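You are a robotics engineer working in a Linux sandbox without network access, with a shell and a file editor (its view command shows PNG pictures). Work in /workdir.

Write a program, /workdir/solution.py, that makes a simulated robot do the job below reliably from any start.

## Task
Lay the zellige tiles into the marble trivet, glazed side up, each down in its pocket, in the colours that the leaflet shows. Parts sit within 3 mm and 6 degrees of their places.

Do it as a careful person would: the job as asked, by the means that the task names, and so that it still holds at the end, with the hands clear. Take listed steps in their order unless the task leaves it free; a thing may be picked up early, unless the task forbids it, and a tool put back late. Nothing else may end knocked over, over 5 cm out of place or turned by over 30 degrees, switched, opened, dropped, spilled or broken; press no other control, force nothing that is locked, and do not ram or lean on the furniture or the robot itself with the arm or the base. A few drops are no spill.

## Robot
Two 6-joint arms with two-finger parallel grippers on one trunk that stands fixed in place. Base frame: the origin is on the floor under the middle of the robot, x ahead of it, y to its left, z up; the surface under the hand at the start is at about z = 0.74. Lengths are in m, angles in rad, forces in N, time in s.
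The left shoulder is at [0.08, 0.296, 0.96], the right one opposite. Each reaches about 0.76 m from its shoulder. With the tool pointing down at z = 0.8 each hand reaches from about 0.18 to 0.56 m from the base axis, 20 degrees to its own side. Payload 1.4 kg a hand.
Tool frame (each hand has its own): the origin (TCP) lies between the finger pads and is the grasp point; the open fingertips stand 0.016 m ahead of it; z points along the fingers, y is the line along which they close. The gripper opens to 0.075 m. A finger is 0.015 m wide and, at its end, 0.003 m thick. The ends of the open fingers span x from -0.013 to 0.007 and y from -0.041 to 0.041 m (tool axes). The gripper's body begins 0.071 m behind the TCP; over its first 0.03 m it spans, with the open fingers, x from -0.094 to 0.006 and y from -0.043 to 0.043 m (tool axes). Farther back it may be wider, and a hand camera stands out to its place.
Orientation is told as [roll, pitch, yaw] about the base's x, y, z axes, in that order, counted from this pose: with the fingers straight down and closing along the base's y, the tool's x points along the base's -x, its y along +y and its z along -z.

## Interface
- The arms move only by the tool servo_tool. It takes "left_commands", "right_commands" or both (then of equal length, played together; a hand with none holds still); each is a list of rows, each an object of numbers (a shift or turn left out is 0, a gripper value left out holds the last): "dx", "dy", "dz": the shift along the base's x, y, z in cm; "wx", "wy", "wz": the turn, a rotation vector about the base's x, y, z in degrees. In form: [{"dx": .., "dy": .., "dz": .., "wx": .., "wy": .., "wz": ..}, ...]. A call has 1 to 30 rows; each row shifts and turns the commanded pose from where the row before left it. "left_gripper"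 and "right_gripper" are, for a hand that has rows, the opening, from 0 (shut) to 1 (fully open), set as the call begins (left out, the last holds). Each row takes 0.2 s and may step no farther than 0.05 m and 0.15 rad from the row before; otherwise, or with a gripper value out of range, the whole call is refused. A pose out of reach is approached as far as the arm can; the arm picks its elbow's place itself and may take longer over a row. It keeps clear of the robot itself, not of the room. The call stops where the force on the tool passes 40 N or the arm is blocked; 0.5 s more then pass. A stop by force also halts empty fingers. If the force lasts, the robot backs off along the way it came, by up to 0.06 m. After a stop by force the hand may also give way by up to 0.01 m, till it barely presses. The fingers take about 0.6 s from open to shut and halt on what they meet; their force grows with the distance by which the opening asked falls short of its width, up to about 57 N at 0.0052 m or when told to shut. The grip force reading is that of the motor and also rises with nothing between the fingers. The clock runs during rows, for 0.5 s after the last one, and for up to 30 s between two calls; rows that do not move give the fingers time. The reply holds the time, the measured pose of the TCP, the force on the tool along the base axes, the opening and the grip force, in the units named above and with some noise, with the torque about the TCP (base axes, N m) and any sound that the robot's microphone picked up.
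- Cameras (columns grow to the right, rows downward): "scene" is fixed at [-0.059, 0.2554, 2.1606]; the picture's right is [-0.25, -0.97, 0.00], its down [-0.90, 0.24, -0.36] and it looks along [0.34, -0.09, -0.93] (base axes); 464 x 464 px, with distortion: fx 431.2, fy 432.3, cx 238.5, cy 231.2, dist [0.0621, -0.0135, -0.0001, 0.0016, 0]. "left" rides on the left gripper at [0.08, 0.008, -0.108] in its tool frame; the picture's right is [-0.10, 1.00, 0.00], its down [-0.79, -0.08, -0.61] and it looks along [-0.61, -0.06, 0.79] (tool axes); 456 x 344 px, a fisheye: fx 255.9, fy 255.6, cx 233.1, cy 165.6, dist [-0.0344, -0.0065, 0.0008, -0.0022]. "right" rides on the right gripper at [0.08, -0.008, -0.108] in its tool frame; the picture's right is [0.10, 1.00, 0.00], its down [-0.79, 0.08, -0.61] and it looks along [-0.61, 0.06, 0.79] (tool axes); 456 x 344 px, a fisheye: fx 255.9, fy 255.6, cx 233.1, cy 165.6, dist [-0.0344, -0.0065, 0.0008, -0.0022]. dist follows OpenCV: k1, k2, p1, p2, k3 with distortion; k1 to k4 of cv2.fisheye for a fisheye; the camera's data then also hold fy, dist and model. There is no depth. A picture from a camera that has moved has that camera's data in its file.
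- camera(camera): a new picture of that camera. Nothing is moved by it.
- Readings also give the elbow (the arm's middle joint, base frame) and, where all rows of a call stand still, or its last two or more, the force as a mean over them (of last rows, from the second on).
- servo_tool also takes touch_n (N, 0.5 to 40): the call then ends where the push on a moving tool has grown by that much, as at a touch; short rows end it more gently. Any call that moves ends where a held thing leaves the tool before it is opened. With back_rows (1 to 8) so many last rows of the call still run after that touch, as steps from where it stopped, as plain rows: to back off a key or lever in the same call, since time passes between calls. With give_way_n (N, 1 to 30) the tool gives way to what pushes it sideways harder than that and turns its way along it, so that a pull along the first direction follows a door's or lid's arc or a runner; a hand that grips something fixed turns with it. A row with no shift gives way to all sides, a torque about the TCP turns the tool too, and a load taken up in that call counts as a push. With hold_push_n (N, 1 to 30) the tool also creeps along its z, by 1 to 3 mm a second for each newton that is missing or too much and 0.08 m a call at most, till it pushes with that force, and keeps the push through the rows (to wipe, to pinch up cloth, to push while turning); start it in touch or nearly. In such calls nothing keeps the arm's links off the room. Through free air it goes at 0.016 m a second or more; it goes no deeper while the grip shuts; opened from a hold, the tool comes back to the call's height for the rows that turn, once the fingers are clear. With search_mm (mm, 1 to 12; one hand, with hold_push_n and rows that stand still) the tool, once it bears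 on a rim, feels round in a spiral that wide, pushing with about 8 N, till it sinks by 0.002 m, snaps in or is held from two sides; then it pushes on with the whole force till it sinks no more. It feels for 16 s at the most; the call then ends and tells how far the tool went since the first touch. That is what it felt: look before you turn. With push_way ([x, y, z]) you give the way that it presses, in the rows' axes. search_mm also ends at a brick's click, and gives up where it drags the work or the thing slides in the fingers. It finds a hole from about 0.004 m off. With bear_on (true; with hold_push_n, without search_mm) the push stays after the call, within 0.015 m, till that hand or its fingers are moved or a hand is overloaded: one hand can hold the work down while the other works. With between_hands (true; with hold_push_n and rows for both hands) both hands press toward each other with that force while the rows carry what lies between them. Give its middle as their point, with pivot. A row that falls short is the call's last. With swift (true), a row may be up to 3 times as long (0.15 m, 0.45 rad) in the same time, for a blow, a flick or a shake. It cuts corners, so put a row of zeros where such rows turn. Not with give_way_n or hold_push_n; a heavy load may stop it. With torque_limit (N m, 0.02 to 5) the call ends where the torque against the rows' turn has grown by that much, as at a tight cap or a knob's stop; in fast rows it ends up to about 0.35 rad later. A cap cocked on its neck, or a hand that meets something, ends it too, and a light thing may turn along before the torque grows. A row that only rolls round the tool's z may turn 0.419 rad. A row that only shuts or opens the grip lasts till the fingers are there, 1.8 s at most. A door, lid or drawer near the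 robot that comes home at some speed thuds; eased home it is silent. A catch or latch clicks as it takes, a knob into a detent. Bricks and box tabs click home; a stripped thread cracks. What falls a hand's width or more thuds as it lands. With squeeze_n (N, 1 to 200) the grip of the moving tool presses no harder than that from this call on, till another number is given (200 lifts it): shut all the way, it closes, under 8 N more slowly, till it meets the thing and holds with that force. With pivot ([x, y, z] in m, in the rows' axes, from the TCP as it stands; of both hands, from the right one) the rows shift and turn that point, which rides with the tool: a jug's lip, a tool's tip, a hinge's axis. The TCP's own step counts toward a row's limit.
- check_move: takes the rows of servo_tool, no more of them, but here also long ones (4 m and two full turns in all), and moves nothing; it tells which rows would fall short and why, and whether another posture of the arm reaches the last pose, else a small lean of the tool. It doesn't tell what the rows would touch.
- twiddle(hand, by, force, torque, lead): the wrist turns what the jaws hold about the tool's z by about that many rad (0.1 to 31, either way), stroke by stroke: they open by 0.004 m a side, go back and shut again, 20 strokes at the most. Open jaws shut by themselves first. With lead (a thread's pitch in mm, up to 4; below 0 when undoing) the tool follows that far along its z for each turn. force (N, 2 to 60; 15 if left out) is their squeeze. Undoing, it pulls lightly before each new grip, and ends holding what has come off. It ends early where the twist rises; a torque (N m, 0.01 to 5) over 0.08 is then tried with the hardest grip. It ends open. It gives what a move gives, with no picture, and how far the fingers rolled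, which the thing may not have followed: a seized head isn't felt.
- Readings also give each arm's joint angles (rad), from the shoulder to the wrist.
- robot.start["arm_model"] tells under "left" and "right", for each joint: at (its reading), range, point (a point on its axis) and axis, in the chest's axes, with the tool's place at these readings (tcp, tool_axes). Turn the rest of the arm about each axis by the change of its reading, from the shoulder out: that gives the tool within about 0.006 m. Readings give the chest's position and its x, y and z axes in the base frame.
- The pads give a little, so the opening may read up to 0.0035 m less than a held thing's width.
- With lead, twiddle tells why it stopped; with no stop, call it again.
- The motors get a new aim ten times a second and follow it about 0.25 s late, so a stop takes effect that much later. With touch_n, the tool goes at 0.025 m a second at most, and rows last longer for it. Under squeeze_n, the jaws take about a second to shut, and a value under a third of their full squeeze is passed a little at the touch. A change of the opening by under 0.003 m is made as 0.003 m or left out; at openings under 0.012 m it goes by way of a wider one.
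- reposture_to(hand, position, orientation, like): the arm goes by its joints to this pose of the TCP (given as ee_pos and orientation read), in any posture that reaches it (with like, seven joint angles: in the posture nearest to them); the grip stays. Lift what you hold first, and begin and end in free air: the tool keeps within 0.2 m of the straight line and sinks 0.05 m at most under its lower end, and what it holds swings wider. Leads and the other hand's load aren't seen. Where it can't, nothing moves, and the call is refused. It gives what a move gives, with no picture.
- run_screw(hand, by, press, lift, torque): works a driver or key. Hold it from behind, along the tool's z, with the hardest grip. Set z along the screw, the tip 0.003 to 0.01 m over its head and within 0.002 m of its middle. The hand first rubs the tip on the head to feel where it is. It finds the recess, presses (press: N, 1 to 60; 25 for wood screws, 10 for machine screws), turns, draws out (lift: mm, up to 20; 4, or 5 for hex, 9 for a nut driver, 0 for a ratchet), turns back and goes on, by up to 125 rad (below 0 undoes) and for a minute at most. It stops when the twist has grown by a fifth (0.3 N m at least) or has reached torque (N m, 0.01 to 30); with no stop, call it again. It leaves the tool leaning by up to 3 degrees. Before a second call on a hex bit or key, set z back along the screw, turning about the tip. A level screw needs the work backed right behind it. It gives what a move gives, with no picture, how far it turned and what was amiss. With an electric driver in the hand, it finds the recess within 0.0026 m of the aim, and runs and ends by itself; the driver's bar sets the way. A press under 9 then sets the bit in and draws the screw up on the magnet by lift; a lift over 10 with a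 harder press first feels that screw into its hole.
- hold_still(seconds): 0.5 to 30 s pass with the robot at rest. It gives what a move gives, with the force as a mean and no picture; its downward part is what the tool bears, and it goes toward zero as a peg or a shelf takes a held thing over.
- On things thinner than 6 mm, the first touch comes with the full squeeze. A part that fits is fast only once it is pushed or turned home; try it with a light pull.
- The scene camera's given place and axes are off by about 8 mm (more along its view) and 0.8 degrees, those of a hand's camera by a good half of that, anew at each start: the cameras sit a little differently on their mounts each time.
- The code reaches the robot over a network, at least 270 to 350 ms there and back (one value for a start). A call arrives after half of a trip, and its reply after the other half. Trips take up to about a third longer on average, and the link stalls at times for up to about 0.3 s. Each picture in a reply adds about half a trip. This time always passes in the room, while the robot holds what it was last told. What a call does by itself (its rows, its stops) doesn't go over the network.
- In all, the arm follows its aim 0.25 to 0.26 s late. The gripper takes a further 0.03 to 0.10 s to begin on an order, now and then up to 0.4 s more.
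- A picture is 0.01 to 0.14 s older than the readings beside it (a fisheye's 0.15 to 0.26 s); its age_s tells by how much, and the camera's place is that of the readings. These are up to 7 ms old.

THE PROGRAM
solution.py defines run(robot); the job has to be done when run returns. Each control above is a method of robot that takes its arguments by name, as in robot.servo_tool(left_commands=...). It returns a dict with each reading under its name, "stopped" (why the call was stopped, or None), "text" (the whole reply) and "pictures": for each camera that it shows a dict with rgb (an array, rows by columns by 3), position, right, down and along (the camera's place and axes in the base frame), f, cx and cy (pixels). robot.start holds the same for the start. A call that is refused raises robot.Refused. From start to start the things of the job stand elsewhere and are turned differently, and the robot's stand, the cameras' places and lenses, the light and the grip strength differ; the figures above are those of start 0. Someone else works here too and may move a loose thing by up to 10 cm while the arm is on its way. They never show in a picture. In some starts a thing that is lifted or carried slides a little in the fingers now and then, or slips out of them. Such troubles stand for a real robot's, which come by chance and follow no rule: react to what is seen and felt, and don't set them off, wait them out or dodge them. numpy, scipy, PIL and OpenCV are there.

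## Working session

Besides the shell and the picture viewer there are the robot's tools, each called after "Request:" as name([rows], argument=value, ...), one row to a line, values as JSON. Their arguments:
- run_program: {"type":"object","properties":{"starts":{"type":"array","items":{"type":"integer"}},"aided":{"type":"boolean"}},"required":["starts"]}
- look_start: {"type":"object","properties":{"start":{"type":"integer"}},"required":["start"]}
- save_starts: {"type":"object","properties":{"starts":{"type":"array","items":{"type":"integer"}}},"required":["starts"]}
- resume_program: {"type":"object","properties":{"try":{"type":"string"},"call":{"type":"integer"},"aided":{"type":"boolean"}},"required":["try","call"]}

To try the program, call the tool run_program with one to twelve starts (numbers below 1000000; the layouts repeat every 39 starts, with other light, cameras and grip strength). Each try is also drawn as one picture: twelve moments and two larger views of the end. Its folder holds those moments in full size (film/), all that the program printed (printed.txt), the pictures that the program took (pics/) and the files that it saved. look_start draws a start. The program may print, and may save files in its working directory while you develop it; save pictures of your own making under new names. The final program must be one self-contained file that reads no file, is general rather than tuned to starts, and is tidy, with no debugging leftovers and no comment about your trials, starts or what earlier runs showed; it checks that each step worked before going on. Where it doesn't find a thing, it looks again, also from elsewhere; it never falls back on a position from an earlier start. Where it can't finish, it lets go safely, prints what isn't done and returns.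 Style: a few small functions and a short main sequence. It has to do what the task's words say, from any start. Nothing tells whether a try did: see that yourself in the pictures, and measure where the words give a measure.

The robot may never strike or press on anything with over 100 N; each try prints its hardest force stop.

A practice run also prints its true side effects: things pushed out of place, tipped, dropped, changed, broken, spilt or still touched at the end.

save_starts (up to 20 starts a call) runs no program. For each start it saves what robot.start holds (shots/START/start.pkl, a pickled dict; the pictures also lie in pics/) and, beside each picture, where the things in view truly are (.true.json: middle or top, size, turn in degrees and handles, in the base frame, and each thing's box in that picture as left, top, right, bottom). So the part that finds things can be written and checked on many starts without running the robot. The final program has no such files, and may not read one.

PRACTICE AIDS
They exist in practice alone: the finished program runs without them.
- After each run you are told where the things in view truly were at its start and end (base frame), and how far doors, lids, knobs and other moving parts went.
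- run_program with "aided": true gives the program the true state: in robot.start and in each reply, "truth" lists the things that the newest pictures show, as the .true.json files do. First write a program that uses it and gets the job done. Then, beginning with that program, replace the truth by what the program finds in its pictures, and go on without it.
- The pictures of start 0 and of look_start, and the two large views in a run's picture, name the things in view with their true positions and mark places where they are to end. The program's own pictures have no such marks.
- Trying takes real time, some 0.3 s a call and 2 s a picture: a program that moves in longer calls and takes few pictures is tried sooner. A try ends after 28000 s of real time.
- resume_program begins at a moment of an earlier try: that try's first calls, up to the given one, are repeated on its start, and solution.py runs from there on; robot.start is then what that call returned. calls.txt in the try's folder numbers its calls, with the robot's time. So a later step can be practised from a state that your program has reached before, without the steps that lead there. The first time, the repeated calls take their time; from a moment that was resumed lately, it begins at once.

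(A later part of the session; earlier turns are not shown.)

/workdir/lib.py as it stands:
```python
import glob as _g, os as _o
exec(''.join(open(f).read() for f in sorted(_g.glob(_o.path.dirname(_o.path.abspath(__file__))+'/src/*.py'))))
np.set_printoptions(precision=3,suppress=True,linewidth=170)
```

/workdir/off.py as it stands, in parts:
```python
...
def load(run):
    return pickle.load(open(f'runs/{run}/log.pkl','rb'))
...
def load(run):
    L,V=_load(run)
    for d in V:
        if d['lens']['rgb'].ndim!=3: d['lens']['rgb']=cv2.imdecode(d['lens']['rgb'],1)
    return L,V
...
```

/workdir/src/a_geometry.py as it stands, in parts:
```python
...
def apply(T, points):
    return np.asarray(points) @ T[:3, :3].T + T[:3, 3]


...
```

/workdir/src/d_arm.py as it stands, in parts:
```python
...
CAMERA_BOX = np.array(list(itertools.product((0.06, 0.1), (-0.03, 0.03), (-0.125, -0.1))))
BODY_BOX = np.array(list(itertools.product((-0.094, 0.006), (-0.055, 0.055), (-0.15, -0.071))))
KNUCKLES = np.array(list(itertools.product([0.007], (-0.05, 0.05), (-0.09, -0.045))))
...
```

```bash
cd /workdir && cat src/f_job.py
```

```text
# ---------------------------------------------------------------- handling one tile

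HOVER = 11 * MM  # over its seat, a tile is then just clear of the marble


def line_up(arm, locate, tolerance):
    """Moves the tool to a pose in free air, which locate finds anew in each view. Returns the last view and pose."""
    for attempt in range(10):
        view = arm.look()
        goal = locate(view)
        miss = step_to(goal, arm.tool)
        if np.hypot(*miss[:2]) + 20 * MM * abs(miss[5]) < tolerance + (0.18 * attempt) ** 2 * MM and abs(miss[2]) < 4 * MM:
            return view, goal
        arm.approach(goal)
    raise Trouble(f"the {arm.name} hand does not come to rest where it should")


def sink(arm, goal, up):
    """Lowers the tool, which is lined up over a goal, to the goal's height."""
    def over():
        return (arm.tool - goal)[:3, 3] @ up

    arm.follow(arm.line(shifted(arm.aim, *(-over() * up)), 4 * MM), rest=1)
    if abs(over()) > 2 * MM:
        arm.steer(goal)
    if over() > 4 * MM:
        raise Trouble(f"the {arm.name} hand's fingers do not get down")


def feel_top(grip, tile):
    """Touches a level tile with the shut fingers, for its height."""
    touch = tile.pose @ pose((0, 0, grip.bite)) @ grip.hold
    grip.arm.travel(shifted(touch, z=22 * MM), rest=2, opening=0)
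    grip.arm.steer(shifted(touch, z=8 * MM))
    grip.arm.push_down()
    if grip.arm.reply[grip.arm.name + "_contact_force"][2] < 4:  # friction in the joints may pass for a touch
        grip.arm.push_down(rows=6, force=9)
    higher = grip.arm.tool[2, 3] - touch[2, 3]
    if abs(higher) > 9 * MM:
        raise Trouble(f"the {tile.name} is not felt where it was")
    tile.pose = shifted(tile.pose, z=higher + grip.arm.give)


def pick(grip, tile, obstacles):
    """Feels for the tile, lines the fingers up with it and shuts them on it."""
    arm, lies_level = grip.arm, tilt_of(tile.pose) < 5 * DEG
    gap = np.clip(grip.room(tile.pose, obstacles) / 2, 3 * MM, 6 * MM)
    above = pose((0, 0, grip.bite + 6 * MM)) @ grip.hold
    if lies_level:
        feel_top(grip, tile)
        arm.rise(tile.pose[2, 3] + 20 * MM)
    else:
        arm.travel(shifted(tile.pose @ above, z=20 * MM))
    arm.follow([], rest=2, opening=grip.width + 2 * gap)
    arm.approach(tile.pose @ above)
    planned = tile.pose
    prior = near_to(planned, (5 * MM, 5 * MM, (0.25 if lies_level else 3) * MM), (0.2 * DEG, 0.2 * DEG, 10 * DEG))

    def locate(view):
        tile.pose, _, clear = search_tile(view, tile.shape, turned(tile.pose, 12 * DEG), 20, lambda T: prior)
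        if clear < 0.45 or apart(tile.pose, planned) > 16 * MM:
            raise Trouble(f"the {tile.name} is not seen where it was")
        return tile.pose @ above

    line_up(arm, locate, min(gap / 2, 2.5 * MM))
    sink(arm, tile.pose @ grip.hold, tile.pose[:3, 2])
    load = Load(grip, tile)
    arm.follow([], rest=6, opening=0, squeeze_n=45)
    return load


class Load:
    """A tile between the fingers; held is its pose in the tool's frame."""

    def __init__(self, grip, tile):
        self.grip, self.arm, self.tile, self.raised = grip, grip.arm, tile, 0.0
        x, _, z = (inv(self.arm.tool) @ tile.pose)[:3, 3]
        self.held = pose((x, 0, z), inv(grip.hold)[:3, :3])

    @property
    def pose(self):
        return self.arm.tool @ self.held

    def ray(self):
        """The way from the camera to the tile, along which a picture tells little about its place."""
        way = (self.pose - self.arm.tool @ self.arm.mount)[:3, 3]
        return way / np.linalg.norm(way)

    def is_held(self):
        return -4.5 * MM < self.arm.opening - self.grip.width < 1.5 * MM

    def check(self):
        if not self.is_held():
            raise Trouble(f"the {self.arm.name} hand does not hold the {self.tile.name}")

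    def see(self, view, in_air=True):
        """Finds how the tile sits in the fingers, at its known distance from the camera, and hides it in the view."""
        self.check()
        shape, before, ray, to_tool = self.tile.shape, self.pose, self.ray(), inv(self.arm.tool)

        def prior(T):
            moved = step_to(self.held, to_tool @ T) / (4 * MM, 0.5 * MM, 4 * MM, 0.2 * DEG, DEG, 0.2 * DEG)
            return np.r_[moved, (T - before)[:3, 3] @ ray / (0.15 * MM)]

        T, _, clear = search_tile(view, shape, [before], 12 if in_air else 2, lambda T: prior, foot=in_air)
        if clear > 0.4:
            self.held = to_tool @ T
        view.hide(apply(self.pose, np.concatenate([lifted(1.1 * OUTLINE[shape], z) for z in (0, -THICK)])))

    def foot_is_hidden(self, above, below):
        """Whether marble shows, in the second view, where the first one shows the tile's bare foot."""
        T = above.camera @ inv(self.arm.mount) @ self.held
        points = lines_in_sight(above, self.tile.shape, T)[:, 0]
        uv = above.pixels(apply(T, points[np.isclose(points[:, 2], -PROFILE[1, 1])] - (0, 0, 2.6 * MM)))
        return len(uv) > 3 and np.median((logs_of(sample(below.rgb, uv)) - logs_of(sample(above.rgb, uv)))[:, 2]) > 0.15

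    def carry_over(self, goal):
        self.arm.travel(shifted(goal, z=26 * MM) @ inv(self.held), rest=2)
        self.arm.approach(shifted(goal, z=HOVER + 2 * MM) @ inv(self.held))

    def insert(self, seat_in, attempt):
        """Lowers the tile into the seat that seat_in finds in a view. Returns whether it went in."""
        def locate(view):
            self.see(view)
            return shifted(seat_in(view), z=HOVER) @ inv(self.held)

        above, _ = line_up(self.arm, locate, 0.9 * MM)
        self.arm.push_down(force=6 + attempt)
        below = self.arm.look()
        sunk = self.foot_is_hidden(above, below)
        self.see(below, in_air=False)
        miss, ray = (self.pose - seat_in(below))[:3, 3], self.ray()
        if np.linalg.norm(np.cross(miss, ray)) < 3 * MM and miss[2] < (4.5 if sunk else 0.8 + 0.4 * attempt) * MM:
            self.arm.give += 0.3 * np.clip(self.raised - miss @ ray * ray[2], -4 * MM, 4 * MM)
            return True
        if not sunk and miss[2] > 1.5 * MM:  # it stands on the marble, which tells its distance from the camera
            move = ray * np.clip(0.8 * (7 * MM - miss[2]) / ray[2], -4 * MM, 4 * MM)
            self.held, self.raised = inv(self.arm.tool) @ shifted(self.pose, *move), self.raised + move[2]
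        return False


def let_go(arm):
    arm.follow([shifted(arm.aim, z=3 * MM)], rest=3, opening=arm.opening + 8 * MM)
    arm.rise(rest=3)


# ---------------------------------------------------------------- the job

SURVEY = [(0.27, 0.46, 0.94, -10), (0.42, 0.46, 0.90, 0), (0.55, 0.46, 0.89, 18),
          (0.55, 0.14, 0.89, 18), (0.42, 0.14, 0.90, 0), (0.27, 0.14, 0.94, -10)]
# Where the marble can be held between its rim and an empty pocket: the place, the hand's heading, and the width.
HANDLES = ([((177 * MM * s, 0), np.pi / 2, 16 * MM) for s in (1, -1)]
           + [((72 * MM * s, 111.5 * MM * t), 0, 53 * MM) for s in (1, -1) for t in (1, -1)])
NOTHING = np.zeros((1, 3))
PATIENCE = 7  # setbacks in a row after which a kind of tile is given up


class Job:
    def __init__(self, robot):
        self.arms = [Arm(robot, "left"), Arm(robot, "right")]
        self.grips = {shape: [Grip(arm, shape, *hold, lean) for arm in self.arms for lean in LEANS
                              for hold in HOLDS[shape.removeprefix("overturned ")]] for shape in OUTLINE}
        self.pockets, self.tiles, self.doubted, self.places = all_pockets(), [], [], []
        self.trivet = self.trivet_at_first = self.load = self.kind = None
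        self.troubles, self.setbacks = 0, collections.Counter()

    def use(self, arm):
        for other in self.arms:
            if other is not arm:
                other.park()
        return arm

    def empty(self, kind=None):
        return [pocket for pocket in self.pockets if not pocket.filled and kind in (None, pocket.kind)]

    def to_do(self):
        return [pocket for pocket in self.empty() if self.setbacks[pocket.kind] < PATIENCE and self.puts(pocket)]

    def laid_points(self):
        return np.concatenate([NOTHING] + [top_points(p.shape, self.trivet @ p.seat) for p in self.pockets if p.filled])

    def obstacles(self, but=None):
        rim = apply(self.trivet, polygon_edges(lifted(RIM), 4 * MM)[:, 0])
        return np.concatenate([rim, self.laid_points()] + [top_points(t.shape, t.pose) for t in self.tiles if t is not but])

    def takes(self, tile):
        return options(self.grips[tile.shape], tile.shape, tile.pose, self.obstacles(tile))

    def puts(self, pocket, trivet=None):
        seat = (self.trivet if trivet is None else trivet) @ pocket.seat
        return options([grip for grip in self.grips[pocket.shape] if grip.firm], pocket.shape, seat, self.laid_points())

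    # ------------------------------------------------------------ looking

    def get_bearings(self):
        """Finds the trivet, and on it the errors of both arms."""
        for arm in self.arms:
            arm.reset(arm.parked)
        for x, arm in itertools.product((0.38, 0.45, 0.3), self.arms):
            self.use(arm).travel(tool_pose((x, 0.1 * arm.side, 0.94), -20 * DEG * arm.side, 10 * DEG))
            trivet, share = find_trivet(arm.look(), self.pockets)
            if share > 0.75:
                self.trivet = calibrate({arm: study_trivet(self.use(arm), trivet) for arm in self.arms}, trivet)
                self.trivet_at_first = self.trivet
                return
        raise Trouble("the trivet was not found")

    def survey(self):
        """Looks over the whole worktop, after each trouble from other places, for the trivet and the tiles."""
        views, aside = [], (0, 0.035, -0.035)[self.troubles % 3]
        for arm in self.arms:
            for x, y, z, lean in SURVEY:
                self.use(arm).travel(tool_pose((x, y * arm.side + aside, z), 0, lean * DEG), rest=5, opening=14 * MM)
                views.append(arm.look())
        self.locate_trivet(best_views(views, self.trivet[:3, 3]))
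        self.check_laid(views)
        self.find_tiles(views)

    def locate_trivet(self, views):
        T, share = fit_trivet(views, self.trivet, self.pockets, (8, 5, 3, 2.5))
        if share < 0.5:
            guesses = [guess @ level((0, 0, 0), turn) for guess in trivet_guesses(views[0]) for turn in (0, np.pi)]
            T, share = best_fit(fit_trivet(views, guess, self.pockets, (8, 5, 3, 2.5)) for guess in guesses)
        if share < 0.45:
            raise Trouble("the trivet was not found again")
        self.trivet = level((*T[:2, 3], TRIVET_Z), yaw_of(T))

    def trivet_in(self, view):
        """The trivet's pose as one view shows it, which leaves out the errors of that arm."""
        T, share = search_trivet(view, self.trivet, self.pockets)
        if share < 0.4:
            raise Trouble("the trivet is not where it was")
        return T

    def check_laid(self, views):
        trivet_in = functools.cache(lambda view: search_trivet(view, self.trivet, self.pockets)[0])
        for pocket in self.pockets:
            best = best_views(views, (self.trivet @ pocket.seat)[:3, 3])
            pocket.filled = pocket.filled and any(offset_in(view, pocket, trivet_in(view)) < 4.5 * MM for view in best)

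    def find_tiles(self, views):
        """Takes as loose tiles the likeliest finds of each kind, as many as there are empty pockets."""
        finds = []
        for colour, spots in glaze_spots(views, self.trivet).items():
            laid = [self.trivet @ p.seat for p in self.pockets if p.filled and p.colour == colour]
            for spot in [s for s in spots if s[0] < 0.72 and all(apart(pose(s), T) > 20 * MM for T in laid)][:24]:
                tile, sure = identify(best_views(views, spot), colour, spot)
                doubts = sum(t.colour == colour and apart(t.pose, pose(spot)) < 20 * MM for t in self.doubted)
                finds.append((sure * 0.6 ** (doubts + (colour == "black" and outside(self.trivet, spot) < 0)), tile))
        self.tiles = []
        for sure, tile in sorted(finds, key=first, reverse=True):
            if sure > 0.04 and self.lacks(tile) and all(apart(tile.pose, t.pose) > 25 * MM for t in self.tiles):
                self.tiles.append(tile)

    def lacks(self, tile):
        """Whether fewer loose tiles like this one are known than there are empty pockets for them."""
        def count(things):
            return sum(thing.shape in tile.shape and tile.colour in ("bare", thing.colour) for thing in things)

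        return count(self.tiles) < count(self.empty())

    def study(self, tile):
        """Looks closely at a tile that seemed loose; it may turn out to be laid."""
        arm, tool = slanting_view(self.arms, tile.pose[:3, 3])
        self.use(arm).travel(tool, opening=FULL_OPENING)
        view = arm.look()
        for pocket in self.empty(tile.kind):
            if apart(self.trivet @ pocket.seat, tile.pose) < 15 * MM and is_laid(view, pocket, self.trivet_in(view)):
                pocket.filled = True
                return self.tiles.remove(tile)
        T, clear = close_fit(view, tile)
        sunk = outside(self.trivet, T[:3, 3]) < 0 and T[2, 3] < TRIVET_Z + 5 * MM
        if clear < 0.45 or sunk or apart(T, tile.pose) > 28 * MM:
            self.doubted.append(tile)
            raise Trouble(f"the {tile.name} is not where it seemed to be")
        tile.pose, tile.studied = T, True
        if tilt_of(T) > 60 * DEG:
            self.topple(tile)
            raise Trouble(f"the {tile.name} stood on its side")

    # ------------------------------------------------------------ moving tiles

    def topple(self, tile):
        """Tips a tile that stands on its side over onto its back."""
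        glazed = tile.pose if tile.shape in SHAPES else tile.pose @ OVER
        middle, back = apply(glazed, (0, 0, -THICK / 2)) + (0, 0, 2 * MM), -glazed[:3, 2] * (1, 1, 0)
        for arm, lean in itertools.product(sorted(self.arms, key=lambda arm: -arm.side * middle[1]), (20, 10, 34, 0)):
            start, end = (tips_at(middle + way * MM * back, arm.heading_to(middle), lean * DEG) for way in (-32, 18))
            if can_work(arm, start) and can_work(arm, end) and clears_leaflet(end):
                self.use(arm).travel(shifted(start, z=20 * MM), opening=0)
                arm.approach(start)
                return arm.steer(end)

    def take(self, grip, tile, T):
        self.use(grip.arm)
        tile.pose = T
        self.load = pick(grip, tile, self.obstacles(tile))
        self.load.check()
        self.tiles.remove(tile)
        if tilt_of(T) < 5 * DEG and outside(self.trivet, T[:3, 3]) > 0:
            self.places.append(tile.pose[:3, 3])

    def lay(self, seat, pocket):
        """Lays the held tile into a pocket and sees that it lies in it."""
        arm, local = self.load.arm, inv(self.trivet) @ seat
        for attempt in range(6):
            self.load.carry_over(seat)
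            if self.load.insert(lambda view: self.trivet_in(view) @ local, attempt):
                break
        else:
            raise Trouble(f"the {pocket.name} does not go down into its pocket")
        self.load = None
        let_go(arm)
        view = arm.look()
        pocket.filled = offset_in(view, pocket, self.trivet_in(view)) < 3.5 * MM
        if not pocket.filled:
            raise Trouble(f"the {pocket.name} does not lie in its pocket")
        self.setbacks[pocket.kind] = 0

    def set_down(self, spot):
        """Leaves the held tile level at a free spot."""
        load = self.load
        load.carry_over(spot)
        load.see(load.arm.look())
        load.arm.steer(shifted(spot, z=7 * MM) @ inv(load.held))
        load.arm.push_down()
        load.tile.pose, self.load = level(load.pose[:3, 3], yaw_of(load.pose)), None
        self.tiles.append(load.tile)
        let_go(load.arm)

    def is_free(self, point, obstacles):
        return np.hypot(*(obstacles - point)[:, :2].T).min() > 55 * MM and outside(self.trivet, point) > 0

    def free_spots(self, obstacles):
        """Places before the trivet, or where tiles have lain, that are well clear of everything."""
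        before = itertools.product((0.31, 0.27, 0.23), self.trivet[1, 3] + np.arange(-0.32, 0.33, 0.08), [TABLE_Z + THICK])
        return [spot for spot in [*before, *self.places] if self.is_free(spot, obstacles)]

    def detour(self, tile, takes):
        """The best move of a tile to a free spot, from where it can then be laid."""
        puts = [self.puts(pocket) for pocket in self.empty(tile.kind)]
        grips, moves = set(takes).union(*puts), []
        for spot, yaw in itertools.product(self.free_spots(self.obstacles(tile)), np.arange(0, SYMMETRY[tile.shape], np.pi / 8)):
            there = options(grips, tile.shape, level(spot, yaw), NOTHING)
            cost, grip, start, end = cheapest(takes, there)
            if grip:
                cost += min((cheapest(there, put)[0] for put in puts), default=0) + 12 * max(0, 0.29 - spot[0])
                moves.append((cost, grip, start, end))
        if not moves:
            raise Trouble(f"the {tile.name} cannot be moved")
        return min(moves, key=first)

    def set_aside(self, tile):
        self.setbacks[self.kind] += 1
        _, grip, start, end = self.detour(tile, self.takes(tile))
        self.take(grip, tile, start)
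        self.set_down(end)

    def tipping_poses(self, grip, obstacles):
        """Low poses over free spots, each with its cost, in which the hand leans so far back that its tile is past upright."""
        tipped = tool_pose((0, 0, 0), 0, max(grip.lean - 110 * DEG, -72 * DEG))
        for (x, y, _), heading in itertools.product(self.free_spots(obstacles), np.arange(0, 360, 30) * DEG):
            T = level((x, y, TRIVET_Z - lowest(tipped)), heading) @ tipped
            heel = apply(T, (-0.094, 0, -0.071))
            clear = max(x, heel[0]) < 0.5 and self.is_free(heel, obstacles)
            if clear and grip.arm.reaches(T) and grip.arm.reaches(shifted(T, z=40 * MM)):
                yield np.abs(grip.arm.joints(T)[0][3:]).max() + 12 * max(0, 0.29 - x) + grip.arm.shyness(T), T

    def turn_over(self, tile):
        """Takes an overturned tile with the hand leaning forward, and lets it roll out with the hand leaning back."""
        takes, obstacles = self.takes(tile), self.obstacles(tile)
        for grip in sorted(takes, key=lambda grip: takes[grip][0] + 8 * (not grip.firm) + 6 * abs(grip.lean - 40 * DEG)):
            if poses := list(self.tipping_poses(grip, obstacles)):
                _, tool = min(poses, key=first)
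                self.take(grip, tile, takes[grip][1])
                grip.arm.travel(shifted(tool, z=40 * MM))
                grip.arm.steer(tool)
                grip.arm.follow([], rest=4, opening=FULL_OPENING)
                self.load = None
                return grip.arm.rise(0.88)

    def advance(self, kind):
        """Takes one step toward filling the pockets of a kind."""
        self.kind = kind
        strays = [tile for tile in self.tiles if tile.colour == "bare" or outside(self.trivet, tile.pose[:3, 3]) < 0]
        tiles = strays or [tile for tile in self.tiles if tile.kind == kind]
        unknown = [tile for tile in tiles if not tile.studied]
        if not tiles:
            raise Trouble(f"no loose {kind[1]} {kind[0]} was found")
        if unknown:
            return self.study(max(unknown, key=lambda tile: tile.pose[1, 3]))
        if strays and strays[0].colour == "bare":
            self.turn_over(strays[0])
            raise Trouble("a tile lay upside down")
        if strays:
            return self.set_aside(strays[0])
        pockets = [pocket for pocket in self.to_do() if pocket.kind == kind]
        puts = [self.puts(pocket) for pocket in pockets]
        moves = [[cheapest(takes, put) for put in puts] for takes in map(self.takes, tiles)]
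        pairs = zip(*linear_sum_assignment([[move[0] for move in row] for row in moves]))
        i, k = min(pairs, key=lambda pair: moves[pair[0]][pair[1]][0])
        _, grip, start, seat = moves[i][k]
        if not grip:
            return self.set_aside(tiles[i])
        self.take(grip, tiles[i], start)
        self.lay(seat, pockets[k])

    # ------------------------------------------------------------ bringing the trivet within reach

    def handy_place(self):
        """A place, hardly off the trivet's own, at which no hand has to lean far for the farthest pockets."""
        def worst_cost(T):
            return max(min((grip.cost + strain for grip, (strain, _) in self.puts(pocket, T).items()), default=99)
                       for pocket in self.pockets)

        if worst_cost(self.trivet_at_first) < 3:
            return self.trivet
        goals = []
        for turn in np.array([0, 12, -12, 24, -24]) * DEG:
            goal = stepped(self.trivet_at_first, np.array([-42 * MM, 0, 0, 0, 0, turn]))
            room = min((outside(goal, tile.pose[:3, 3]) for tile in self.tiles), default=1)
            if room > 30 * MM or not turn:
                goals.append((worst_cost(goal) + 3 * abs(turn) + 40 * max(0, 60 * MM - room), goal))
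        return min(goals, key=first)[1]

    def pinch(self, arm, goal):
        """Takes hold of the marble between the rim and an empty pocket at the arm's side. Returns the hold."""
        holds = []
        for (place, heading, width), flip, lean in itertools.product(HANDLES, (0, np.pi), LEANS):
            hold = tips_at((*place, -8 * MM), heading + flip, lean)
            T = self.trivet @ hold
            if T[1, 1] > 0.7 and arm.side * (T - self.trivet)[1, 3] > 0 and can_work(arm, T) and can_work(arm, goal @ hold):
                holds.append((abs(lean - 12 * DEG) + T[0, 3] + 0.15 * arm.shyness(T), hold, width))
        if not holds:
            raise Trouble("the trivet cannot be taken hold of")
        _, hold, width = min(holds, key=first)
        arm.travel(shifted(self.trivet @ hold, z=26 * MM), opening=width + 30 * MM)
        arm.approach(shifted(self.trivet @ hold, z=14 * MM))
        _, over = line_up(arm, lambda view: shifted(self.trivet_in(view) @ hold, z=14 * MM), 1.5 * MM)
        sink(arm, shifted(over, z=-14 * MM), np.array([0, 0, 1]))
        arm.follow([], rest=6, opening=0, squeeze_n=200)
        if abs(arm.opening - width) > 7 * MM:
            raise Trouble(f"the {arm.name} hand does not hold the trivet")
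        return inv(self.trivet) @ arm.tool

    def slide_trivet(self, goal, lift):
        """Both hands take some of the trivet's weight and slide it, for as long as their hold lasts."""
        self.use(None)
        holds = {arm: self.pinch(arm, goal) for arm in self.arms}
        start, step = self.trivet, step_to(self.trivet, goal)
        overhang = start[0, 3] - np.mean([arm.tool[0, 3] for arm in self.arms])
        step[1] += 0.4 * overhang * step_to(self.trivet_at_first, goal)[5]  # in a turn, the far end drags
        way = [pose((0, 0, lift / 2))] + [shifted(stepped(start, s * step), z=lift) @ inv(start) for s in np.linspace(0, 1, 11)]
        with contextlib.suppress(Trouble):
            play({arm: [motion @ arm.aim for motion in way] for arm in self.arms}, rest=2)
            play({arm: [shifted(arm.tool, z=-2 * MM)] for arm in self.arms}, rest=2)
        for arm, hold in holds.items():
            self.trivet = arm.tool @ inv(hold) if arm.opening > 10 * MM else self.trivet
        play({arm: [] for arm in self.arms}, rest=3, opening=max(arm.opening for arm in self.arms) + 20 * MM)
        for arm in self.arms:
            arm.rise(0.85, rest=4)
        self.locate_trivet([arm.look() for arm in self.arms])

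    def bring_within_reach(self):
        goal = self.handy_place()
        for lift in np.array([17, 20, 20, 22, 22]) * MM:
            short, *_, turn = step_to(goal, self.trivet)
            if short < 5 * MM and abs(turn) < 5 * DEG or apart(self.trivet, self.trivet_at_first) > 42 * MM:
                break
            self.slide_trivet(goal, lift)

    # ------------------------------------------------------------ the whole

    def note_trouble(self):
        self.troubles += 1
        self.setbacks[self.kind] += 1
        for arm in self.arms:
            arm.mishaps.append(arm.tool)

    def free_hands(self):
        """Puts down what is still held, at a free spot if it can, and brings both hands up and clear."""
        if self.load and self.load.is_held():
            with contextlib.suppress(Trouble):
                self.set_down(self.detour(self.load.tile, {self.load.grip: (0, None)})[3])
        load, self.load = self.load, None
        if load and load.arm.opening > 10 * MM:
            with contextlib.suppress(Trouble):
                load.arm.push_down(rows=24)
            let_go(load.arm)
        for arm in self.arms:
            if apply(arm.tool, TIP)[2] < TRAVEL_Z - 15 * MM:
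                let_go(arm)
        for arm in self.arms:
            arm.rise(0.85, rest=2)
            arm.reset(arm.tool)

    def work(self):
        """Does what is still to be done, from whatever state things are in, and sees afterwards that it is done."""
        if self.troubles:
            self.free_hands()
        if self.trivet is None:
            self.get_bearings()
        self.survey()
        if self.kind is None and self.setbacks[None] < PATIENCE:
            self.bring_within_reach()
        for _ in range(3):
            while pockets := self.to_do():
                self.advance(pockets[0].kind)
            self.survey()
            if not self.to_do():
                break


def run(robot):
    job = Job(robot)
    while job.troubles < 30:
        try:
            job.work()
            break
        except (Trouble, ValueError) as trouble:
            print("Looking again:", trouble)
            job.note_trouble()
    with contextlib.suppress(Trouble):
        job.free_hands()
        job.use(None)
    print("Not laid:", ", ".join(pocket.name for pocket in job.empty()) or "nothing")
```

```bash
cd /workdir && ls runs | tail -12; cat tr.sh; for r in runs/030*; do echo $r; grep -n -B3 -A1 "robot's body" $r/trace.txt | cut -c1-260; grep -n "turned over" $r/trace.txt; done; cat o2.py; cat plan5.py; cat m1.py
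```

```text
028_start10
028_start21
028_start24
028_start33
029_start21
029_start24
029_start32
029_start7
030_start15
030_start21
030_start38
030_start9
# usage: tr.sh run [context lines]
grep -v '^       \|^    trivet' runs/$1/trace.txt | grep -B${2:-4} TROUBLE | cut -c1-${3:-200}
runs/030_start15
74-    locate v54 0.77 [-0.1 -0.4 -0.  -0.   0.  -0.3]  err[-6.6  3.6  0.4] tilt 0/0
75-   lined 3 el1.96 [-3.5  3.7  3.3 -2.6] [-2.   1.  -0.3 -1. ] [-0.3 -0.7 -0.6  0.2]
76-   width 29.2 held [0.3 0.  0.6]
77:!! TROUBLE left hand out of reach, approached as far as the arm can: row 6 (row 6: the arm would meet the robot's body; short by 0.007 m and 0.087 rad) call 197
78-    -> table [310.   76.6 757. ] y-68 t0
177:   turned over red small star [279.2 379.3 938.9] y0 t1 [ 310.8 -241.4  878.3] y-91 t72
runs/030_start21
runs/030_start38
22-       green petal [ 525.3 -342.5  760.4] y85 t0
23-  study v25 red large star 0.82 [218.5 447.9 757.6] y-14 t0  err[-3.5 -4.1  1.1] tilt 0/0
24-t=204 call 65 left lean 10 w50 red large star [218.5 447.9 757.6] y76 t0
25:!! TROUBLE left hand out of reach, approached as far as the arm can: row 14 (row 14: the arm would meet the robot's body; short by 0.011 m and 0.0 rad) call 66
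26-    trivet 0.79 [ 1.8  0.9 -0.8  0.2 -0.2 -0.1]
runs/030_start9
69-    locate v48 0.77 [ 0.3  1.3  0.   0.  -0.  -0.1]  err[-5.9 -0.7  1.6] tilt 0/0
70-   lined 2 el2.36 [-6.4  2.3  0.3  1.4] [-0.6 -1.   0.2  0.7]
71-   width 29.2 held [0.6 0.  0.2]
72:!! TROUBLE right hand out of reach, approached as far as the arm can: row 10 (row 10: the arm would meet the robot's body; short by 0.006 m and 0.052 rad) call 180
73-    -> table [ 440.1 -346.7  766.1] y0 t0
64:   turned over black diamond [311.7 256.2 880.5] y-120 t72 [ 284.1 -382.9  940.4] y-0 t1
103:   turned over red large star [310.6 257.8 879.1] y-121 t72 [ 279.5 -378.   939.2] y-0 t1
from plan4 import *
import time,collections
rng=np.random.default_rng(0); res=[]
for n in range(40):
    job=setup(rng.choice([3,9,15,33,10])); shape='overturned '+SHAPES[n%4]
    while True:
        p=np.array([rng.uniform(.27,.6),rng.uniform(-.45,.55),.76])
        if all(apart(pose(p),t.pose)>.05 for t in job.tiles): break
    if outside(job.trivet,p)<0: p[2]=.777
    tile=Tile(shape,'bare',level(p,rng.uniform(0,6))); job.tiles.append(tile); got=[]
    job.take=lambda g,t,T: got.append(g)
    for a in job.arms:
        def stop(T,**k): raise StopIteration(T)
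        a.travel=stop
    t=time.time()
    try: job.turn_over(tile); print('NONE',shape,p*1e3,outside(job.trivet,p)*1e3,[(round(g.lean/DEG),round(g.room(T,job.obstacles(tile))*1e3)) for g in job.grips[shape] for T in alike(shape,tile.pose) if g.firm and can_work(g.arm,T@g.hold)][:12])
    except StopIteration as e: g=got[0]; T=e.args[0]; res.append(f'{g.lean/DEG:.0f}{"" if g.firm else "x"}/{tilt_of(T@DOWN)/DEG:.0f}/{T[0,3]:.2f}')
print(res,time.time()-t, g.arm.joints(T))
from plan4 import *
def f(s):
    job=setup(s); g=job.handy_place(); o=f'{s} {apart(g,job.trivet)*1e3:.0f} {step_to(job.trivet,g)[5]/DEG:.0f}'
    o+=' max %d'%max(min(((k.cost+v[0],k.lean/DEG) for k,v in job.puts(p,g).items()),default=(0,180))[1] for p in job.pockets)
    if apart(g,job.trivet):
        for arm in job.arms:
            def stop(T,**k): raise StopIteration(tilt_of(T@DOWN)/DEG,*apply(inv(job.trivet)@T,TIP)[:2]*1e3,arm.joints(T)[0][2])
            arm.travel=stop
            try: job.pinch(arm,g)
            except StopIteration as e: o+=' pinch%.0f (%.0f %.0f) el%.2f'%e.args
            except Trouble: o+=' NOPINCH'
        return o
    return o+' |'
print('\n'.join(Pool(2).map(f,range(39))).replace('|\n','| '))
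from off import *
import sys
run=sys.argv[1]; a,b=map(int,sys.argv[2:4]); L,V=load(run)
M=pickle.load(open(f'runs/{run}/moves.pkl','rb'))
for m in M:
    if a<=m['call']<=b: print(m['call'],'LR'[m['side']<0],m['n'],m['rest'],'<'.join(m['who'][1:4]),'tip',apply(m['tool'],TIP)*1e3,'aim-tool',step_to(m['tool'],m['aim'])[:3]*1e3,'F',np.array(m['force']),f"w{m['w']*1e3:.1f}",[l[:90] for l in m['text'].splitlines() if 'stopped' in l or 'sound' in l or 'finger_force' in l and ('left' in l)==(m['side']>0)])
for k,d in enumerate(V):
    if a<=d['call']<=b and d['truth']:
        t=min([t for t in d['truth'] if 'tile' in t['name']],key=lambda t:np.linalg.norm(np.array(t['centre'])-d['tool'][:3,3])); print('view',k,'call',d['call'],d['who'],t['name'],np.array(t['centre'])*1e3,t['yaw'],t['tilt'],'tip',apply(d['tool'],TIP)*1e3)
```

```bash
cd /workdir && cat > t2.py <<'E'
from off import *
import glob
np.set_printoptions(precision=3, suppress=True, linewidth=200)
for f in sorted(glob.glob('runs/0[23]*/moves.pkl')):
    M=pickle.load(open(f,'rb'))
    for i,m in enumerate(M):
        if "robot's body" in m['text'] or 'own' in m['text'] and 'meet' in m['text']:
            T=m['reading']
            print(f.split('/')[1],m['call'],m['side'],m['n'],m['who'][1:4],[l for l in m['text'].splitlines() if 'body' in l][0][-90:])
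            print('   tcp',T[:3,3],'z',T[:3,2],'x',T[:3,0],'q',np.array(m['q']), 'cam',apply(T,CAMERA_BOX).min(0),'body',apply(T,BODY_BOX).min(0), 'kn',apply(T,KNUCKLES).min(0))
E
python3 t2.py; cat plan4.py; cat off.py
```

```text
023_start0 158 -1 0 ['push_down', 'feel_top', 'g'] he arm can: row 1 (row 1: the arm would meet the robot's body; short by 0.0 m and 0.0 rad)
   tcp [ 0.297 -0.177  0.785] z [ 0.368  0.051 -0.928] x [-0.893 -0.26  -0.368] q [0.531 0.168 0.    2.529 0.091 1.714 0.232] cam [ 0.154 -0.238  0.839] body [ 0.222 -0.239  0.846] kn [ 0.244 -0.232  0.821]
023_start0 165 -1 4 ['pick', 'take', 'g']  arm can: row 2 (row 2: the arm would meet the robot's body; short by 0.004 m and 0.0 rad)
   tcp [ 0.292 -0.18   0.789] z [ 0.371  0.05  -0.927] x [-0.89  -0.267 -0.37 ] q [0.532 0.133 0.    2.548 0.105 1.717 0.227] cam [ 0.149 -0.242  0.843] body [ 0.217 -0.242  0.85 ] kn [ 0.239 -0.234  0.826]
023_start0 166 -1 3 ['steer', 'g', 'pick'] rm can: row 1 (row 1: the arm would meet the robot's body; short by 0.005 m and 0.017 rad)
   tcp [ 0.292 -0.18   0.789] z [ 0.371  0.05  -0.927] x [-0.89  -0.267 -0.37 ] q [0.532 0.133 0.    2.55  0.103 1.717 0.227] cam [ 0.148 -0.242  0.843] body [ 0.216 -0.242  0.849] kn [ 0.239 -0.235  0.825]
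023_start0 207 -1 15 ['travel', 'feel_top', 'g'] rm can: row 15 (row 15: the arm would meet the robot's body; short by 0.006 m and 0.0 rad)
   tcp [ 0.296 -0.18   0.806] z [ 0.469  0.067 -0.881] x [-0.847 -0.249 -0.47 ] q [0.553 0.016 0.    2.615 0.054 1.761 0.239] cam [ 0.145 -0.242  0.846] body [ 0.207 -0.244  0.863] kn [ 0.235 -0.236  0.84 ]
023_start0 208 -1 4 ['steer', 'g', 'feel_top']  arm can: row 1 (row 1: the arm would meet the robot's body; short by 0.004 m and 0.0 rad)
   tcp [ 0.297 -0.179  0.806] z [ 0.474  0.071 -0.878] x [-0.844 -0.248 -0.476] q [0.553 0.016 0.    2.616 0.045 1.761 0.239] cam [ 0.146 -0.241  0.845] body [ 0.207 -0.244  0.863] kn [ 0.236 -0.235  0.84 ]
023_start0 209 -1 0 ['push_down', 'feel_top', 'g'] he arm can: row 1 (row 1: the arm would meet the robot's body; short by 0.0 m and 0.0 rad)
   tcp [ 0.297 -0.178  0.805] z [ 0.473  0.07  -0.879] x [-0.845 -0.248 -0.474] q [0.553 0.021 0.    2.616 0.04  1.761 0.239] cam [ 0.146 -0.241  0.844] body [ 0.207 -0.244  0.861] kn [ 0.236 -0.235  0.838]
023_start0 253 -1 0 ['push_down', 'feel_top', 'g'] he arm can: row 1 (row 1: the arm would meet the robot's body; short by 0.0 m and 0.0 rad)
   tcp [ 0.298 -0.176  0.785] z [ 0.367  0.044 -0.929] x [-0.899 -0.239 -0.366] q [0.532 0.171 0.    2.522 0.098 1.721 0.255] cam [ 0.155 -0.235  0.84 ] body [ 0.224 -0.238  0.846] kn [ 0.246 -0.23   0.822]
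023_start0 260 -1 4 ['pick', 'take', 'g']  arm can: row 2 (row 2: the arm would meet the robot's body; short by 0.004 m and 0.0 rad)
   tcp [ 0.291 -0.18   0.789] z [ 0.372  0.046 -0.927] x [-0.894 -0.251 -0.371] q [0.532 0.129 0.    2.552 0.106 1.721 0.243] cam [ 0.148 -0.24   0.843] body [ 0.216 -0.242  0.85 ] kn [ 0.239 -0.234  0.826]
023_start0 261 -1 3 ['steer', 'g', 'pick'] rm can: row 1 (row 1: the arm would meet the robot's body; short by 0.004 m and 0.017 rad)
   tcp [ 0.291 -0.18   0.789] z [ 0.372  0.046 -0.927] x [-0.894 -0.251 -0.371] q [0.532 0.129 0.    2.552 0.105 1.721 0.243] cam [ 0.148 -0.24   0.843] body [ 0.216 -0.242  0.85 ] kn [ 0.239 -0.234  0.826]
023_start0 304 -1 0 ['push_down', 'feel_top', 'g'] he arm can: row 1 (row 1: the arm would meet the robot's body; short by 0.0 m and 0.0 rad)
   tcp [ 0.299 -0.177  0.785] z [ 0.371  0.048 -0.928] x [-0.897 -0.241 -0.371] q [0.527 0.169 0.    2.525 0.091 1.716 0.246] cam [ 0.155 -0.236  0.839] body [ 0.224 -0.239  0.846] kn [ 0.247 -0.231  0.822]
023_start0 311 -1 4 ['pick', 'take', 'g']  arm can: row 2 (row 2: the arm would meet the robot's body; short by 0.004 m and 0.0 rad)
   tcp [ 0.292 -0.18   0.788] z [ 0.367  0.042 -0.929] x [-0.897 -0.25  -0.365] q [0.532 0.138 0.    2.546 0.11  1.719 0.244] cam [ 0.149 -0.239  0.843] body [ 0.218 -0.241  0.849] kn [ 0.24  -0.234  0.824]
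023_start0 312 -1 2 ['steer', 'g', 'pick'] rm can: row 1 (row 1: the arm would meet the robot's body; short by 0.005 m and 0.017 rad)
   tcp [ 0.292 -0.18   0.788] z [ 0.367  0.042 -0.929] x [-0.897 -0.25  -0.365] q [0.532 0.138 0.    2.546 0.108 1.719 0.244] cam [ 0.149 -0.239  0.843] body [ 0.218 -0.241  0.849] kn [ 0.24  -0.234  0.824]
023_start0 354 -1 4 ['steer', 'g', 'feel_top']  arm can: row 1 (row 1: the arm would meet the robot's body; short by 0.005 m and 0.0 rad)
   tcp [ 0.295 -0.177  0.806] z [ 0.472  0.076 -0.879] x [-0.842 -0.259 -0.474] q [0.562 0.016 0.    2.615 0.047 1.759 0.236] cam [ 0.144 -0.241  0.845] body [ 0.205 -0.242  0.863] kn [ 0.234 -0.233  0.84 ]
023_start0 355 -1 0 ['push_down', 'feel_top', 'g'] he arm can: row 1 (row 1: the arm would meet the robot's body; short by 0.0 m and 0.0 rad)
   tcp [ 0.295 -0.177  0.805] z [ 0.47   0.074 -0.879] x [-0.843 -0.259 -0.472] q [0.562 0.019 0.    2.618 0.044 1.759 0.236] cam [ 0.144 -0.241  0.844] body [ 0.205 -0.243  0.862] kn [ 0.234 -0.234  0.839]
023_start0 399 -1 0 ['push_down', 'feel_top', 'g'] he arm can: row 2 (row 2: the arm would meet the robot's body; short by 0.0 m and 0.0 rad)
   tcp [ 0.299 -0.175  0.783] z [ 0.369  0.055 -0.928] x [-0.891 -0.262 -0.37 ] q [0.529 0.182 0.    2.522 0.082 1.71  0.229] cam [ 0.156 -0.237  0.838] body [ 0.224 -0.238  0.845] kn [ 0.247 -0.23   0.82 ]
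023_start0 406 -1 4 ['pick', 'take', 'g']  arm can: row 1 (row 1: the arm would meet the robot's body; short by 0.003 m and 0.0 rad)
   tcp [ 0.293 -0.18   0.789] z [ 0.37   0.05  -0.928] x [-0.893 -0.256 -0.37 ] q [0.527 0.134 0.    2.546 0.105 1.716 0.234] cam [ 0.15  -0.241  0.843] body [ 0.218 -0.243  0.85 ] kn [ 0.24  -0.235  0.825]
023_start0 407 -1 3 ['steer', 'g', 'pick'] rm can: row 1 (row 1: the arm would meet the robot's body; short by 0.003 m and 0.017 rad)
   tcp [ 0.292 -0.18   0.788] z [ 0.37   0.05  -0.928] x [-0.893 -0.256 -0.37 ] q [0.529 0.136 0.    2.546 0.103 1.716 0.234] cam [ 0.149 -0.241  0.843] body [ 0.218 -0.242  0.849] kn [ 0.24  -0.235  0.825]
023_start0 450 -1 0 ['push_down', 'feel_top', 'g'] he arm can: row 1 (row 1: the arm would meet the robot's body; short by 0.0 m and 0.0 rad)
   tcp [ 0.299 -0.176  0.785] z [ 0.37   0.048 -0.928] x [-0.896 -0.245 -0.37 ] q [0.529 0.173 0.    2.522 0.093 1.716 0.246] cam [ 0.156 -0.235  0.84 ] body [ 0.225 -0.238  0.846] kn [ 0.247 -0.23   0.822]
023_start10 286 1 14 ['travel', 'feel_top', 'g'] rm can: row 14 (row 14: the arm would meet the robot's body; short by 0.003 m and 0.0 rad)
   tcp [ 0.222 -0.094  0.803] z [ 0.217 -0.529 -0.82 ] x [-0.306  0.761 -0.572] q [ 1.182  0.464  0.     2.089 -0.021  1.569 -0.005] cam [ 0.136 -0.006  0.828] body [ 0.136 -0.148  0.858] kn [ 0.154 -0.083  0.836]
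023_start10 287 1 3 ['steer', 'g', 'feel_top']  arm can: row 1 (row 1: the arm would meet the robot's body; short by 0.005 m and 0.0 rad)
   tcp [ 0.222 -0.096  0.803] z [ 0.219 -0.537 -0.815] x [-0.304  0.756 -0.579] q [ 1.183  0.468  0.     2.091 -0.035  1.569 -0.005] cam [ 0.136 -0.008  0.826] body [ 0.136 -0.149  0.857] kn [ 0.154 -0.085  0.835]
023_start10 288 1 0 ['push_down', 'feel_top', 'g'] he arm can: row 1 (row 1: the arm would meet the robot's body; short by 0.0 m and 0.0 rad)
   tcp [ 0.222 -0.096  0.803] z [ 0.219 -0.537 -0.815] x [-0.304  0.756 -0.579] q [ 1.183  0.468  0.     2.091 -0.035  1.569 -0.005] cam [ 0.136 -0.008  0.826] body [ 0.136 -0.149  0.857] kn [ 0.154 -0.085  0.835]
023_start10 355 1 7 ['approach', 'pick', 'take']  arm can: row 5 (row 5: the arm would meet the robot's body; short by 0.003 m and 0.0 rad)
   tcp [ 0.222 -0.1    0.801] z [ 0.215 -0.543 -0.812] x [-0.304  0.753 -0.583] q [ 1.183  0.483  0.     2.08  -0.044  1.564 -0.003] cam [ 0.137 -0.011  0.823] body [ 0.137 -0.152  0.855] kn [ 0.154 -0.089  0.833]
023_start11 222 1 3 ['steer', 'g', 'feel_top']  arm can: row 1 (row 1: the arm would meet the robot's body; short by 0.005 m and 0.0 rad)
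   tcp [0.294 0.302 0.802] z [ 0.425  0.214 -0.88 ] x [-0.752 -0.457 -0.474] q [ 0.07  -0.089  0.     2.733  0.061  1.815  0.552] cam [0.151 0.203 0.841] body [0.199 0.219 0.86 ] kn [0.226 0.236 0.836]
023_start11 223 1 0 ['push_down', 'feel_top', 'g'] he arm can: row 1 (row 1: the arm would meet the robot's body; short by 0.0 m and 0.0 rad)
   tcp [0.294 0.302 0.802] z [ 0.425  0.214 -0.88 ] x [-0.752 -0.457 -0.474] q [ 0.07  -0.089  0.     2.733  0.061  1.815  0.552] cam [0.151 0.203 0.841] body [0.198 0.219 0.86 ] kn [0.226 0.236 0.836]
023_start11 261 1 3 ['steer', 'g', 'feel_top']  arm can: row 1 (row 1: the arm would meet the robot's body; short by 0.004 m and 0.0 rad)
   tcp [0.294 0.302 0.802] z [ 0.425  0.231 -0.875] x [-0.74  -0.469 -0.483] q [ 0.079 -0.091  0.     2.74   0.058  1.838  0.576] cam [0.151 0.201 0.84 ] body [0.197 0.218 0.859] kn [0.224 0.236 0.836]
023_start11 262 1 0 ['push_down', 'feel_top', 'g'] he arm can: row 1 (row 1: the arm would meet the robot's body; short by 0.0 m and 0.0 rad)
   tcp [0.294 0.302 0.802] z [ 0.429  0.231 -0.873] x [-0.737 -0.469 -0.486] q [ 0.079 -0.091  0.     2.74   0.054  1.836  0.576] cam [0.151 0.201 0.839] body [0.197 0.218 0.859] kn [0.224 0.235 0.836]
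023_start11 300 1 3 ['steer', 'g', 'feel_top']  arm can: row 1 (row 1: the arm would meet the robot's body; short by 0.004 m and 0.0 rad)
   tcp [0.294 0.303 0.801] z [ 0.427  0.228 -0.875] x [-0.74  -0.468 -0.483] q [ 0.073 -0.089  0.     2.738  0.054  1.833  0.569] cam [0.151 0.202 0.84 ] body [0.197 0.219 0.859] kn [0.225 0.236 0.836]
023_start11 301 1 0 ['push_down', 'feel_top', 'g'] he arm can: row 1 (row 1: the arm would meet the robot's body; short by 0.0 m and 0.0 rad)
   tcp [0.295 0.303 0.801] z [ 0.429  0.228 -0.874] x [-0.739 -0.468 -0.485] q [ 0.073 -0.089  0.     2.74   0.052  1.833  0.569] cam [0.151 0.202 0.839] body [0.197 0.219 0.859] kn [0.225 0.237 0.836]
023_start11 339 1 3 ['steer', 'g', 'feel_top']  arm can: row 1 (row 1: the arm would meet the robot's body; short by 0.005 m and 0.0 rad)
   tcp [0.295 0.305 0.802] z [ 0.433  0.223 -0.874] x [-0.744 -0.459 -0.486] q [ 0.061 -0.091  0.     2.74   0.047  1.82   0.546] cam [0.152 0.205 0.84 ] body [0.198 0.221 0.859] kn [0.226 0.239 0.836]
023_start11 340 1 0 ['push_down', 'feel_top', 'g'] he arm can: row 1 (row 1: the arm would meet the robot's body; short by 0.0 m and 0.0 rad)
   tcp [0.295 0.305 0.801] z [ 0.433  0.223 -0.874] x [-0.744 -0.459 -0.486] q [ 0.061 -0.089  0.     2.742  0.044  1.82   0.546] cam [0.152 0.205 0.839] body [0.198 0.221 0.859] kn [0.226 0.239 0.836]
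023_start11 378 1 3 ['steer', 'g', 'feel_top']  arm can: row 1 (row 1: the arm would meet the robot's body; short by 0.005 m and 0.0 rad)
   tcp [0.293 0.303 0.803] z [ 0.427  0.223 -0.876] x [-0.741 -0.47  -0.48 ] q [ 0.072 -0.103  0.     2.742  0.065  1.827  0.569] cam [0.15  0.202 0.841] body [0.196 0.22  0.86 ] kn [0.223 0.237 0.837]
023_start11 379 1 0 ['push_down', 'feel_top', 'g'] he arm can: row 1 (row 1: the arm would meet the robot's body; short by 0.0 m and 0.0 rad)
   tcp [0.293 0.303 0.802] z [ 0.427  0.223 -0.876] x [-0.741 -0.47  -0.48 ] q [ 0.07  -0.098  0.     2.742  0.059  1.826  0.567] cam [0.15  0.202 0.841] body [0.196 0.22  0.86 ] kn [0.224 0.237 0.837]
023_start11 417 1 3 ['steer', 'g', 'feel_top']  arm can: row 1 (row 1: the arm would meet the robot's body; short by 0.004 m and 0.0 rad)
   tcp [0.293 0.302 0.802] z [ 0.425  0.225 -0.877] x [-0.743 -0.466 -0.48 ] q [ 0.075 -0.096  0.     2.738  0.063  1.831  0.569] cam [0.15  0.202 0.841] body [0.197 0.219 0.86 ] kn [0.224 0.236 0.837]
023_start11 418 1 0 ['push_down', 'feel_top', 'g'] he arm can: row 1 (row 1: the arm would meet the robot's body; short by 0.0 m and 0.0 rad)
   tcp [0.294 0.302 0.802] z [ 0.427  0.227 -0.876] x [-0.742 -0.466 -0.482] q [ 0.075 -0.096  0.     2.74   0.061  1.831  0.569] cam [0.151 0.202 0.841] body [0.197 0.218 0.86 ] kn [0.224 0.236 0.837]
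028_start33 499 1 7 ['travel', 'feel_top', 'g']  arm can: row 6 (row 6: the arm would meet the robot's body; short by 0.009 m and 0.0 rad)
   tcp [0.209 0.306 0.817] z [-0.041  0.017 -0.999] x [ 0.545 -0.837 -0.036] q [-0.293 -0.312  0.     2.772  0.716  1.599  1.855] cam [0.221 0.204 0.913] body [0.115 0.268 0.887] kn [0.173 0.271 0.861]
030_start15 197 1 10 ['travel', 'turn_over', 'g'] rm can: row 6 (row 6: the arm would meet the robot's body; short by 0.007 m and 0.087 rad)
   tcp [0.314 0.072 0.869] z [ 0.802  0.456 -0.385] x [0.16  0.457 0.875] q [ 1.232  0.768  0.     1.881  0.894  2.709 -0.81 ] cam [0.206 0.02  0.951] body [ 0.147 -0.081  0.798] kn [ 0.215 -0.004  0.877]
030_start38 66 1 15 ['travel', 'feel_top', 'g'] rm can: row 14 (row 14: the arm would meet the robot's body; short by 0.011 m and 0.0 rad)
   tcp [0.215 0.449 0.82 ] z [-0.044  0.179 -0.983] x [ 0.145 -0.972 -0.184] q [-0.803  0.007  0.     2.484  0.55   1.728  0.908] cam [0.199 0.325 0.9  ] body [0.151 0.408 0.888] kn [0.169 0.419 0.862]
030_start9 180 -1 16 ['travel', 'turn_over', 'g']  can: row 10 (row 10: the arm would meet the robot's body; short by 0.006 m and 0.052 rad)
   tcp [ 0.286 -0.181  0.847] z [ 0.641 -0.578 -0.506] x [ 0.186 -0.522  0.832] q [ 1.133  0.599  0.     2.253  0.752  2.541 -0.759] cam [ 0.195 -0.194  0.94 ] body [ 0.131 -0.177  0.792] kn [ 0.192 -0.19   0.864]
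from off import *
import glob,json
from multiprocessing import Pool
class R: 
    start=pickle.load(open('shots/0/start.pkl','rb')); Refused=Exception
import lib
def setup(s):
    job=Job(R); things={}
    for f in glob.glob(f'shots/{s}/**/*.true.json',recursive=True):
        tr=json.load(open(f)); tr=tr if isinstance(tr,list) else tr.get('things',tr)
        for t in tr: things[tuple(t['centre'])]=t
    t=[t for t in things.values() if 'trivet' in t['name']][0]
    job.trivet=job.trivet_at_first=level(np.array(t['centre'])+(0,0,.01),t['yaw']*DEG)
    job.tiles=[Tile(t['name'][:-5],'red',level(np.array(t['centre'])+(0,0,.0085),t['yaw']*DEG)) for t in things.values() if 'tile' in t['name']]
    return job
def f(s):
    job=setup(s)
    job.grips={shape:[Grip(arm,shape,*hold,lean) for arm in job.arms for hold in holds for lean in np.r_[0,10,20,27,30:50:2]*DEG] for shape,holds in HOLDS.items()}
    def need(T): 
        far=sorted(job.pockets,key=lambda p:-(T@p.seat)[0,3])[:4]
        return [round(min((g.lean/DEG for g in job.puts(p,T)),default=99)) for p in far]
    o=f'{s} {job.trivet[:2,3]*1e3} y{wrap(yaw_of(job.trivet),np.pi)/DEG:.0f} {need(job.trivet)}'
    if max(need(job.trivet))>34:
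        for turn in (0,12,-12,24,-24):
            g=stepped(job.trivet,np.array([-.043,0,0,0,0,turn*DEG])); o+=f' | {turn} {need(g)[:2]} c{min(outside(g,t.pose[:3,3]) for t in job.tiles)*1e3:.0f}'
    return o
if __name__=='__main__': print('\n'.join(Pool(2).map(f,range(39))))
from lib import *
import pickle
U=np.array([1e3]*3+[1/DEG]*3)
np.set_printoptions(precision=1,suppress=True,linewidth=200)
def load(run):
    return pickle.load(open(f'runs/{run}/log.pkl','rb'))
def mkview(d):
    v=View(d['lens'],d['white']); v.camera=d['camera']; v.reading=d['reading']; v.opening=d['opening']; hide_hand(v,d['tool'],d['opening']); v.d=d; return v
def P(T): return f"{T[:3,3]*1e3} y{yaw_of(T)/DEG:.0f} t{tilt_of(T)/DEG:.0f}"
def crop(v,shape,Ts,size=70,k=4,img=None,gain=1):
    c=v.pixels(Ts[0][:3,3]); img=v.lens['rgb'] if img is None else img
    M=np.array([[k,0,k*(size/2-c[0])],[0,k,k*(size/2-c[1])]]); im=cv2.warpAffine(np.clip(np.float32(img)*gain,0,255).astype(np.uint8),M,(size*k,size*k),flags=cv2.INTER_CUBIC)
    if im.ndim==2: im=np.dstack([im]*3)
    for T,col in zip(Ts,[(255,255,255),(255,0,255),(0,255,255)]):
        for p in (v.pixels(apply(T,silhouette(shape,T,v)[:,0]))-c+size/2)*k: cv2.circle(im,(int(round(p[0])),int(round(p[1]))),1,col,-1)
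    return im
def sheet(ims,n,f='v/a.png'):
    ims=list(ims); ims+=[ims[0]*0]*(-len(ims)%n); cv2.imwrite(f,np.vstack([np.hstack(ims[i:i+n]) for i in range(0,len(ims),n)])[...,::-1])
_load=load
def load(run):
    L,V=_load(run)
    for d in V:
        if d['lens']['rgb'].ndim!=3: d['lens']['rgb']=cv2.imdecode(d['lens']['rgb'],1)
    return L,V
DATA=['016_start28']+[f'017_start{s}' for s in (0,11,14,21,30,31,37,38)]
def true_trivet(d):
    t=[t for t in d['truth'] if 'trivet' in t['name']][0]; return level(np.array(t['centre'])+(0,0,.01),t['yaw']*DEG)
def crop(v,shape,Ts,size=130,k=2,gain=1,foot=True):
    c=v.pixels(apply(Ts[0],(0,0,-.006))); img=np.float32(v.lens['rgb'])*gain
    M=np.array([[k,0,k*(size/2-c[0])],[0,k,k*(size/2-c[1])]]); im=cv2.warpAffine(np.clip(img,0,255).astype(np.uint8),M,(size*k,size*k),flags=cv2.INTER_CUBIC)
    for T,col in zip(Ts,[(0,255,255),(255,0,255),(255,255,255)]):
        for p in (v.pixels(apply(T,lines_in_sight(v,shape,T,foot)[:,0]))-c+size/2)*k: cv2.circle(im,(int(round(p[0])),int(round(p[1]))),k//3,col,-1)
    return im
```

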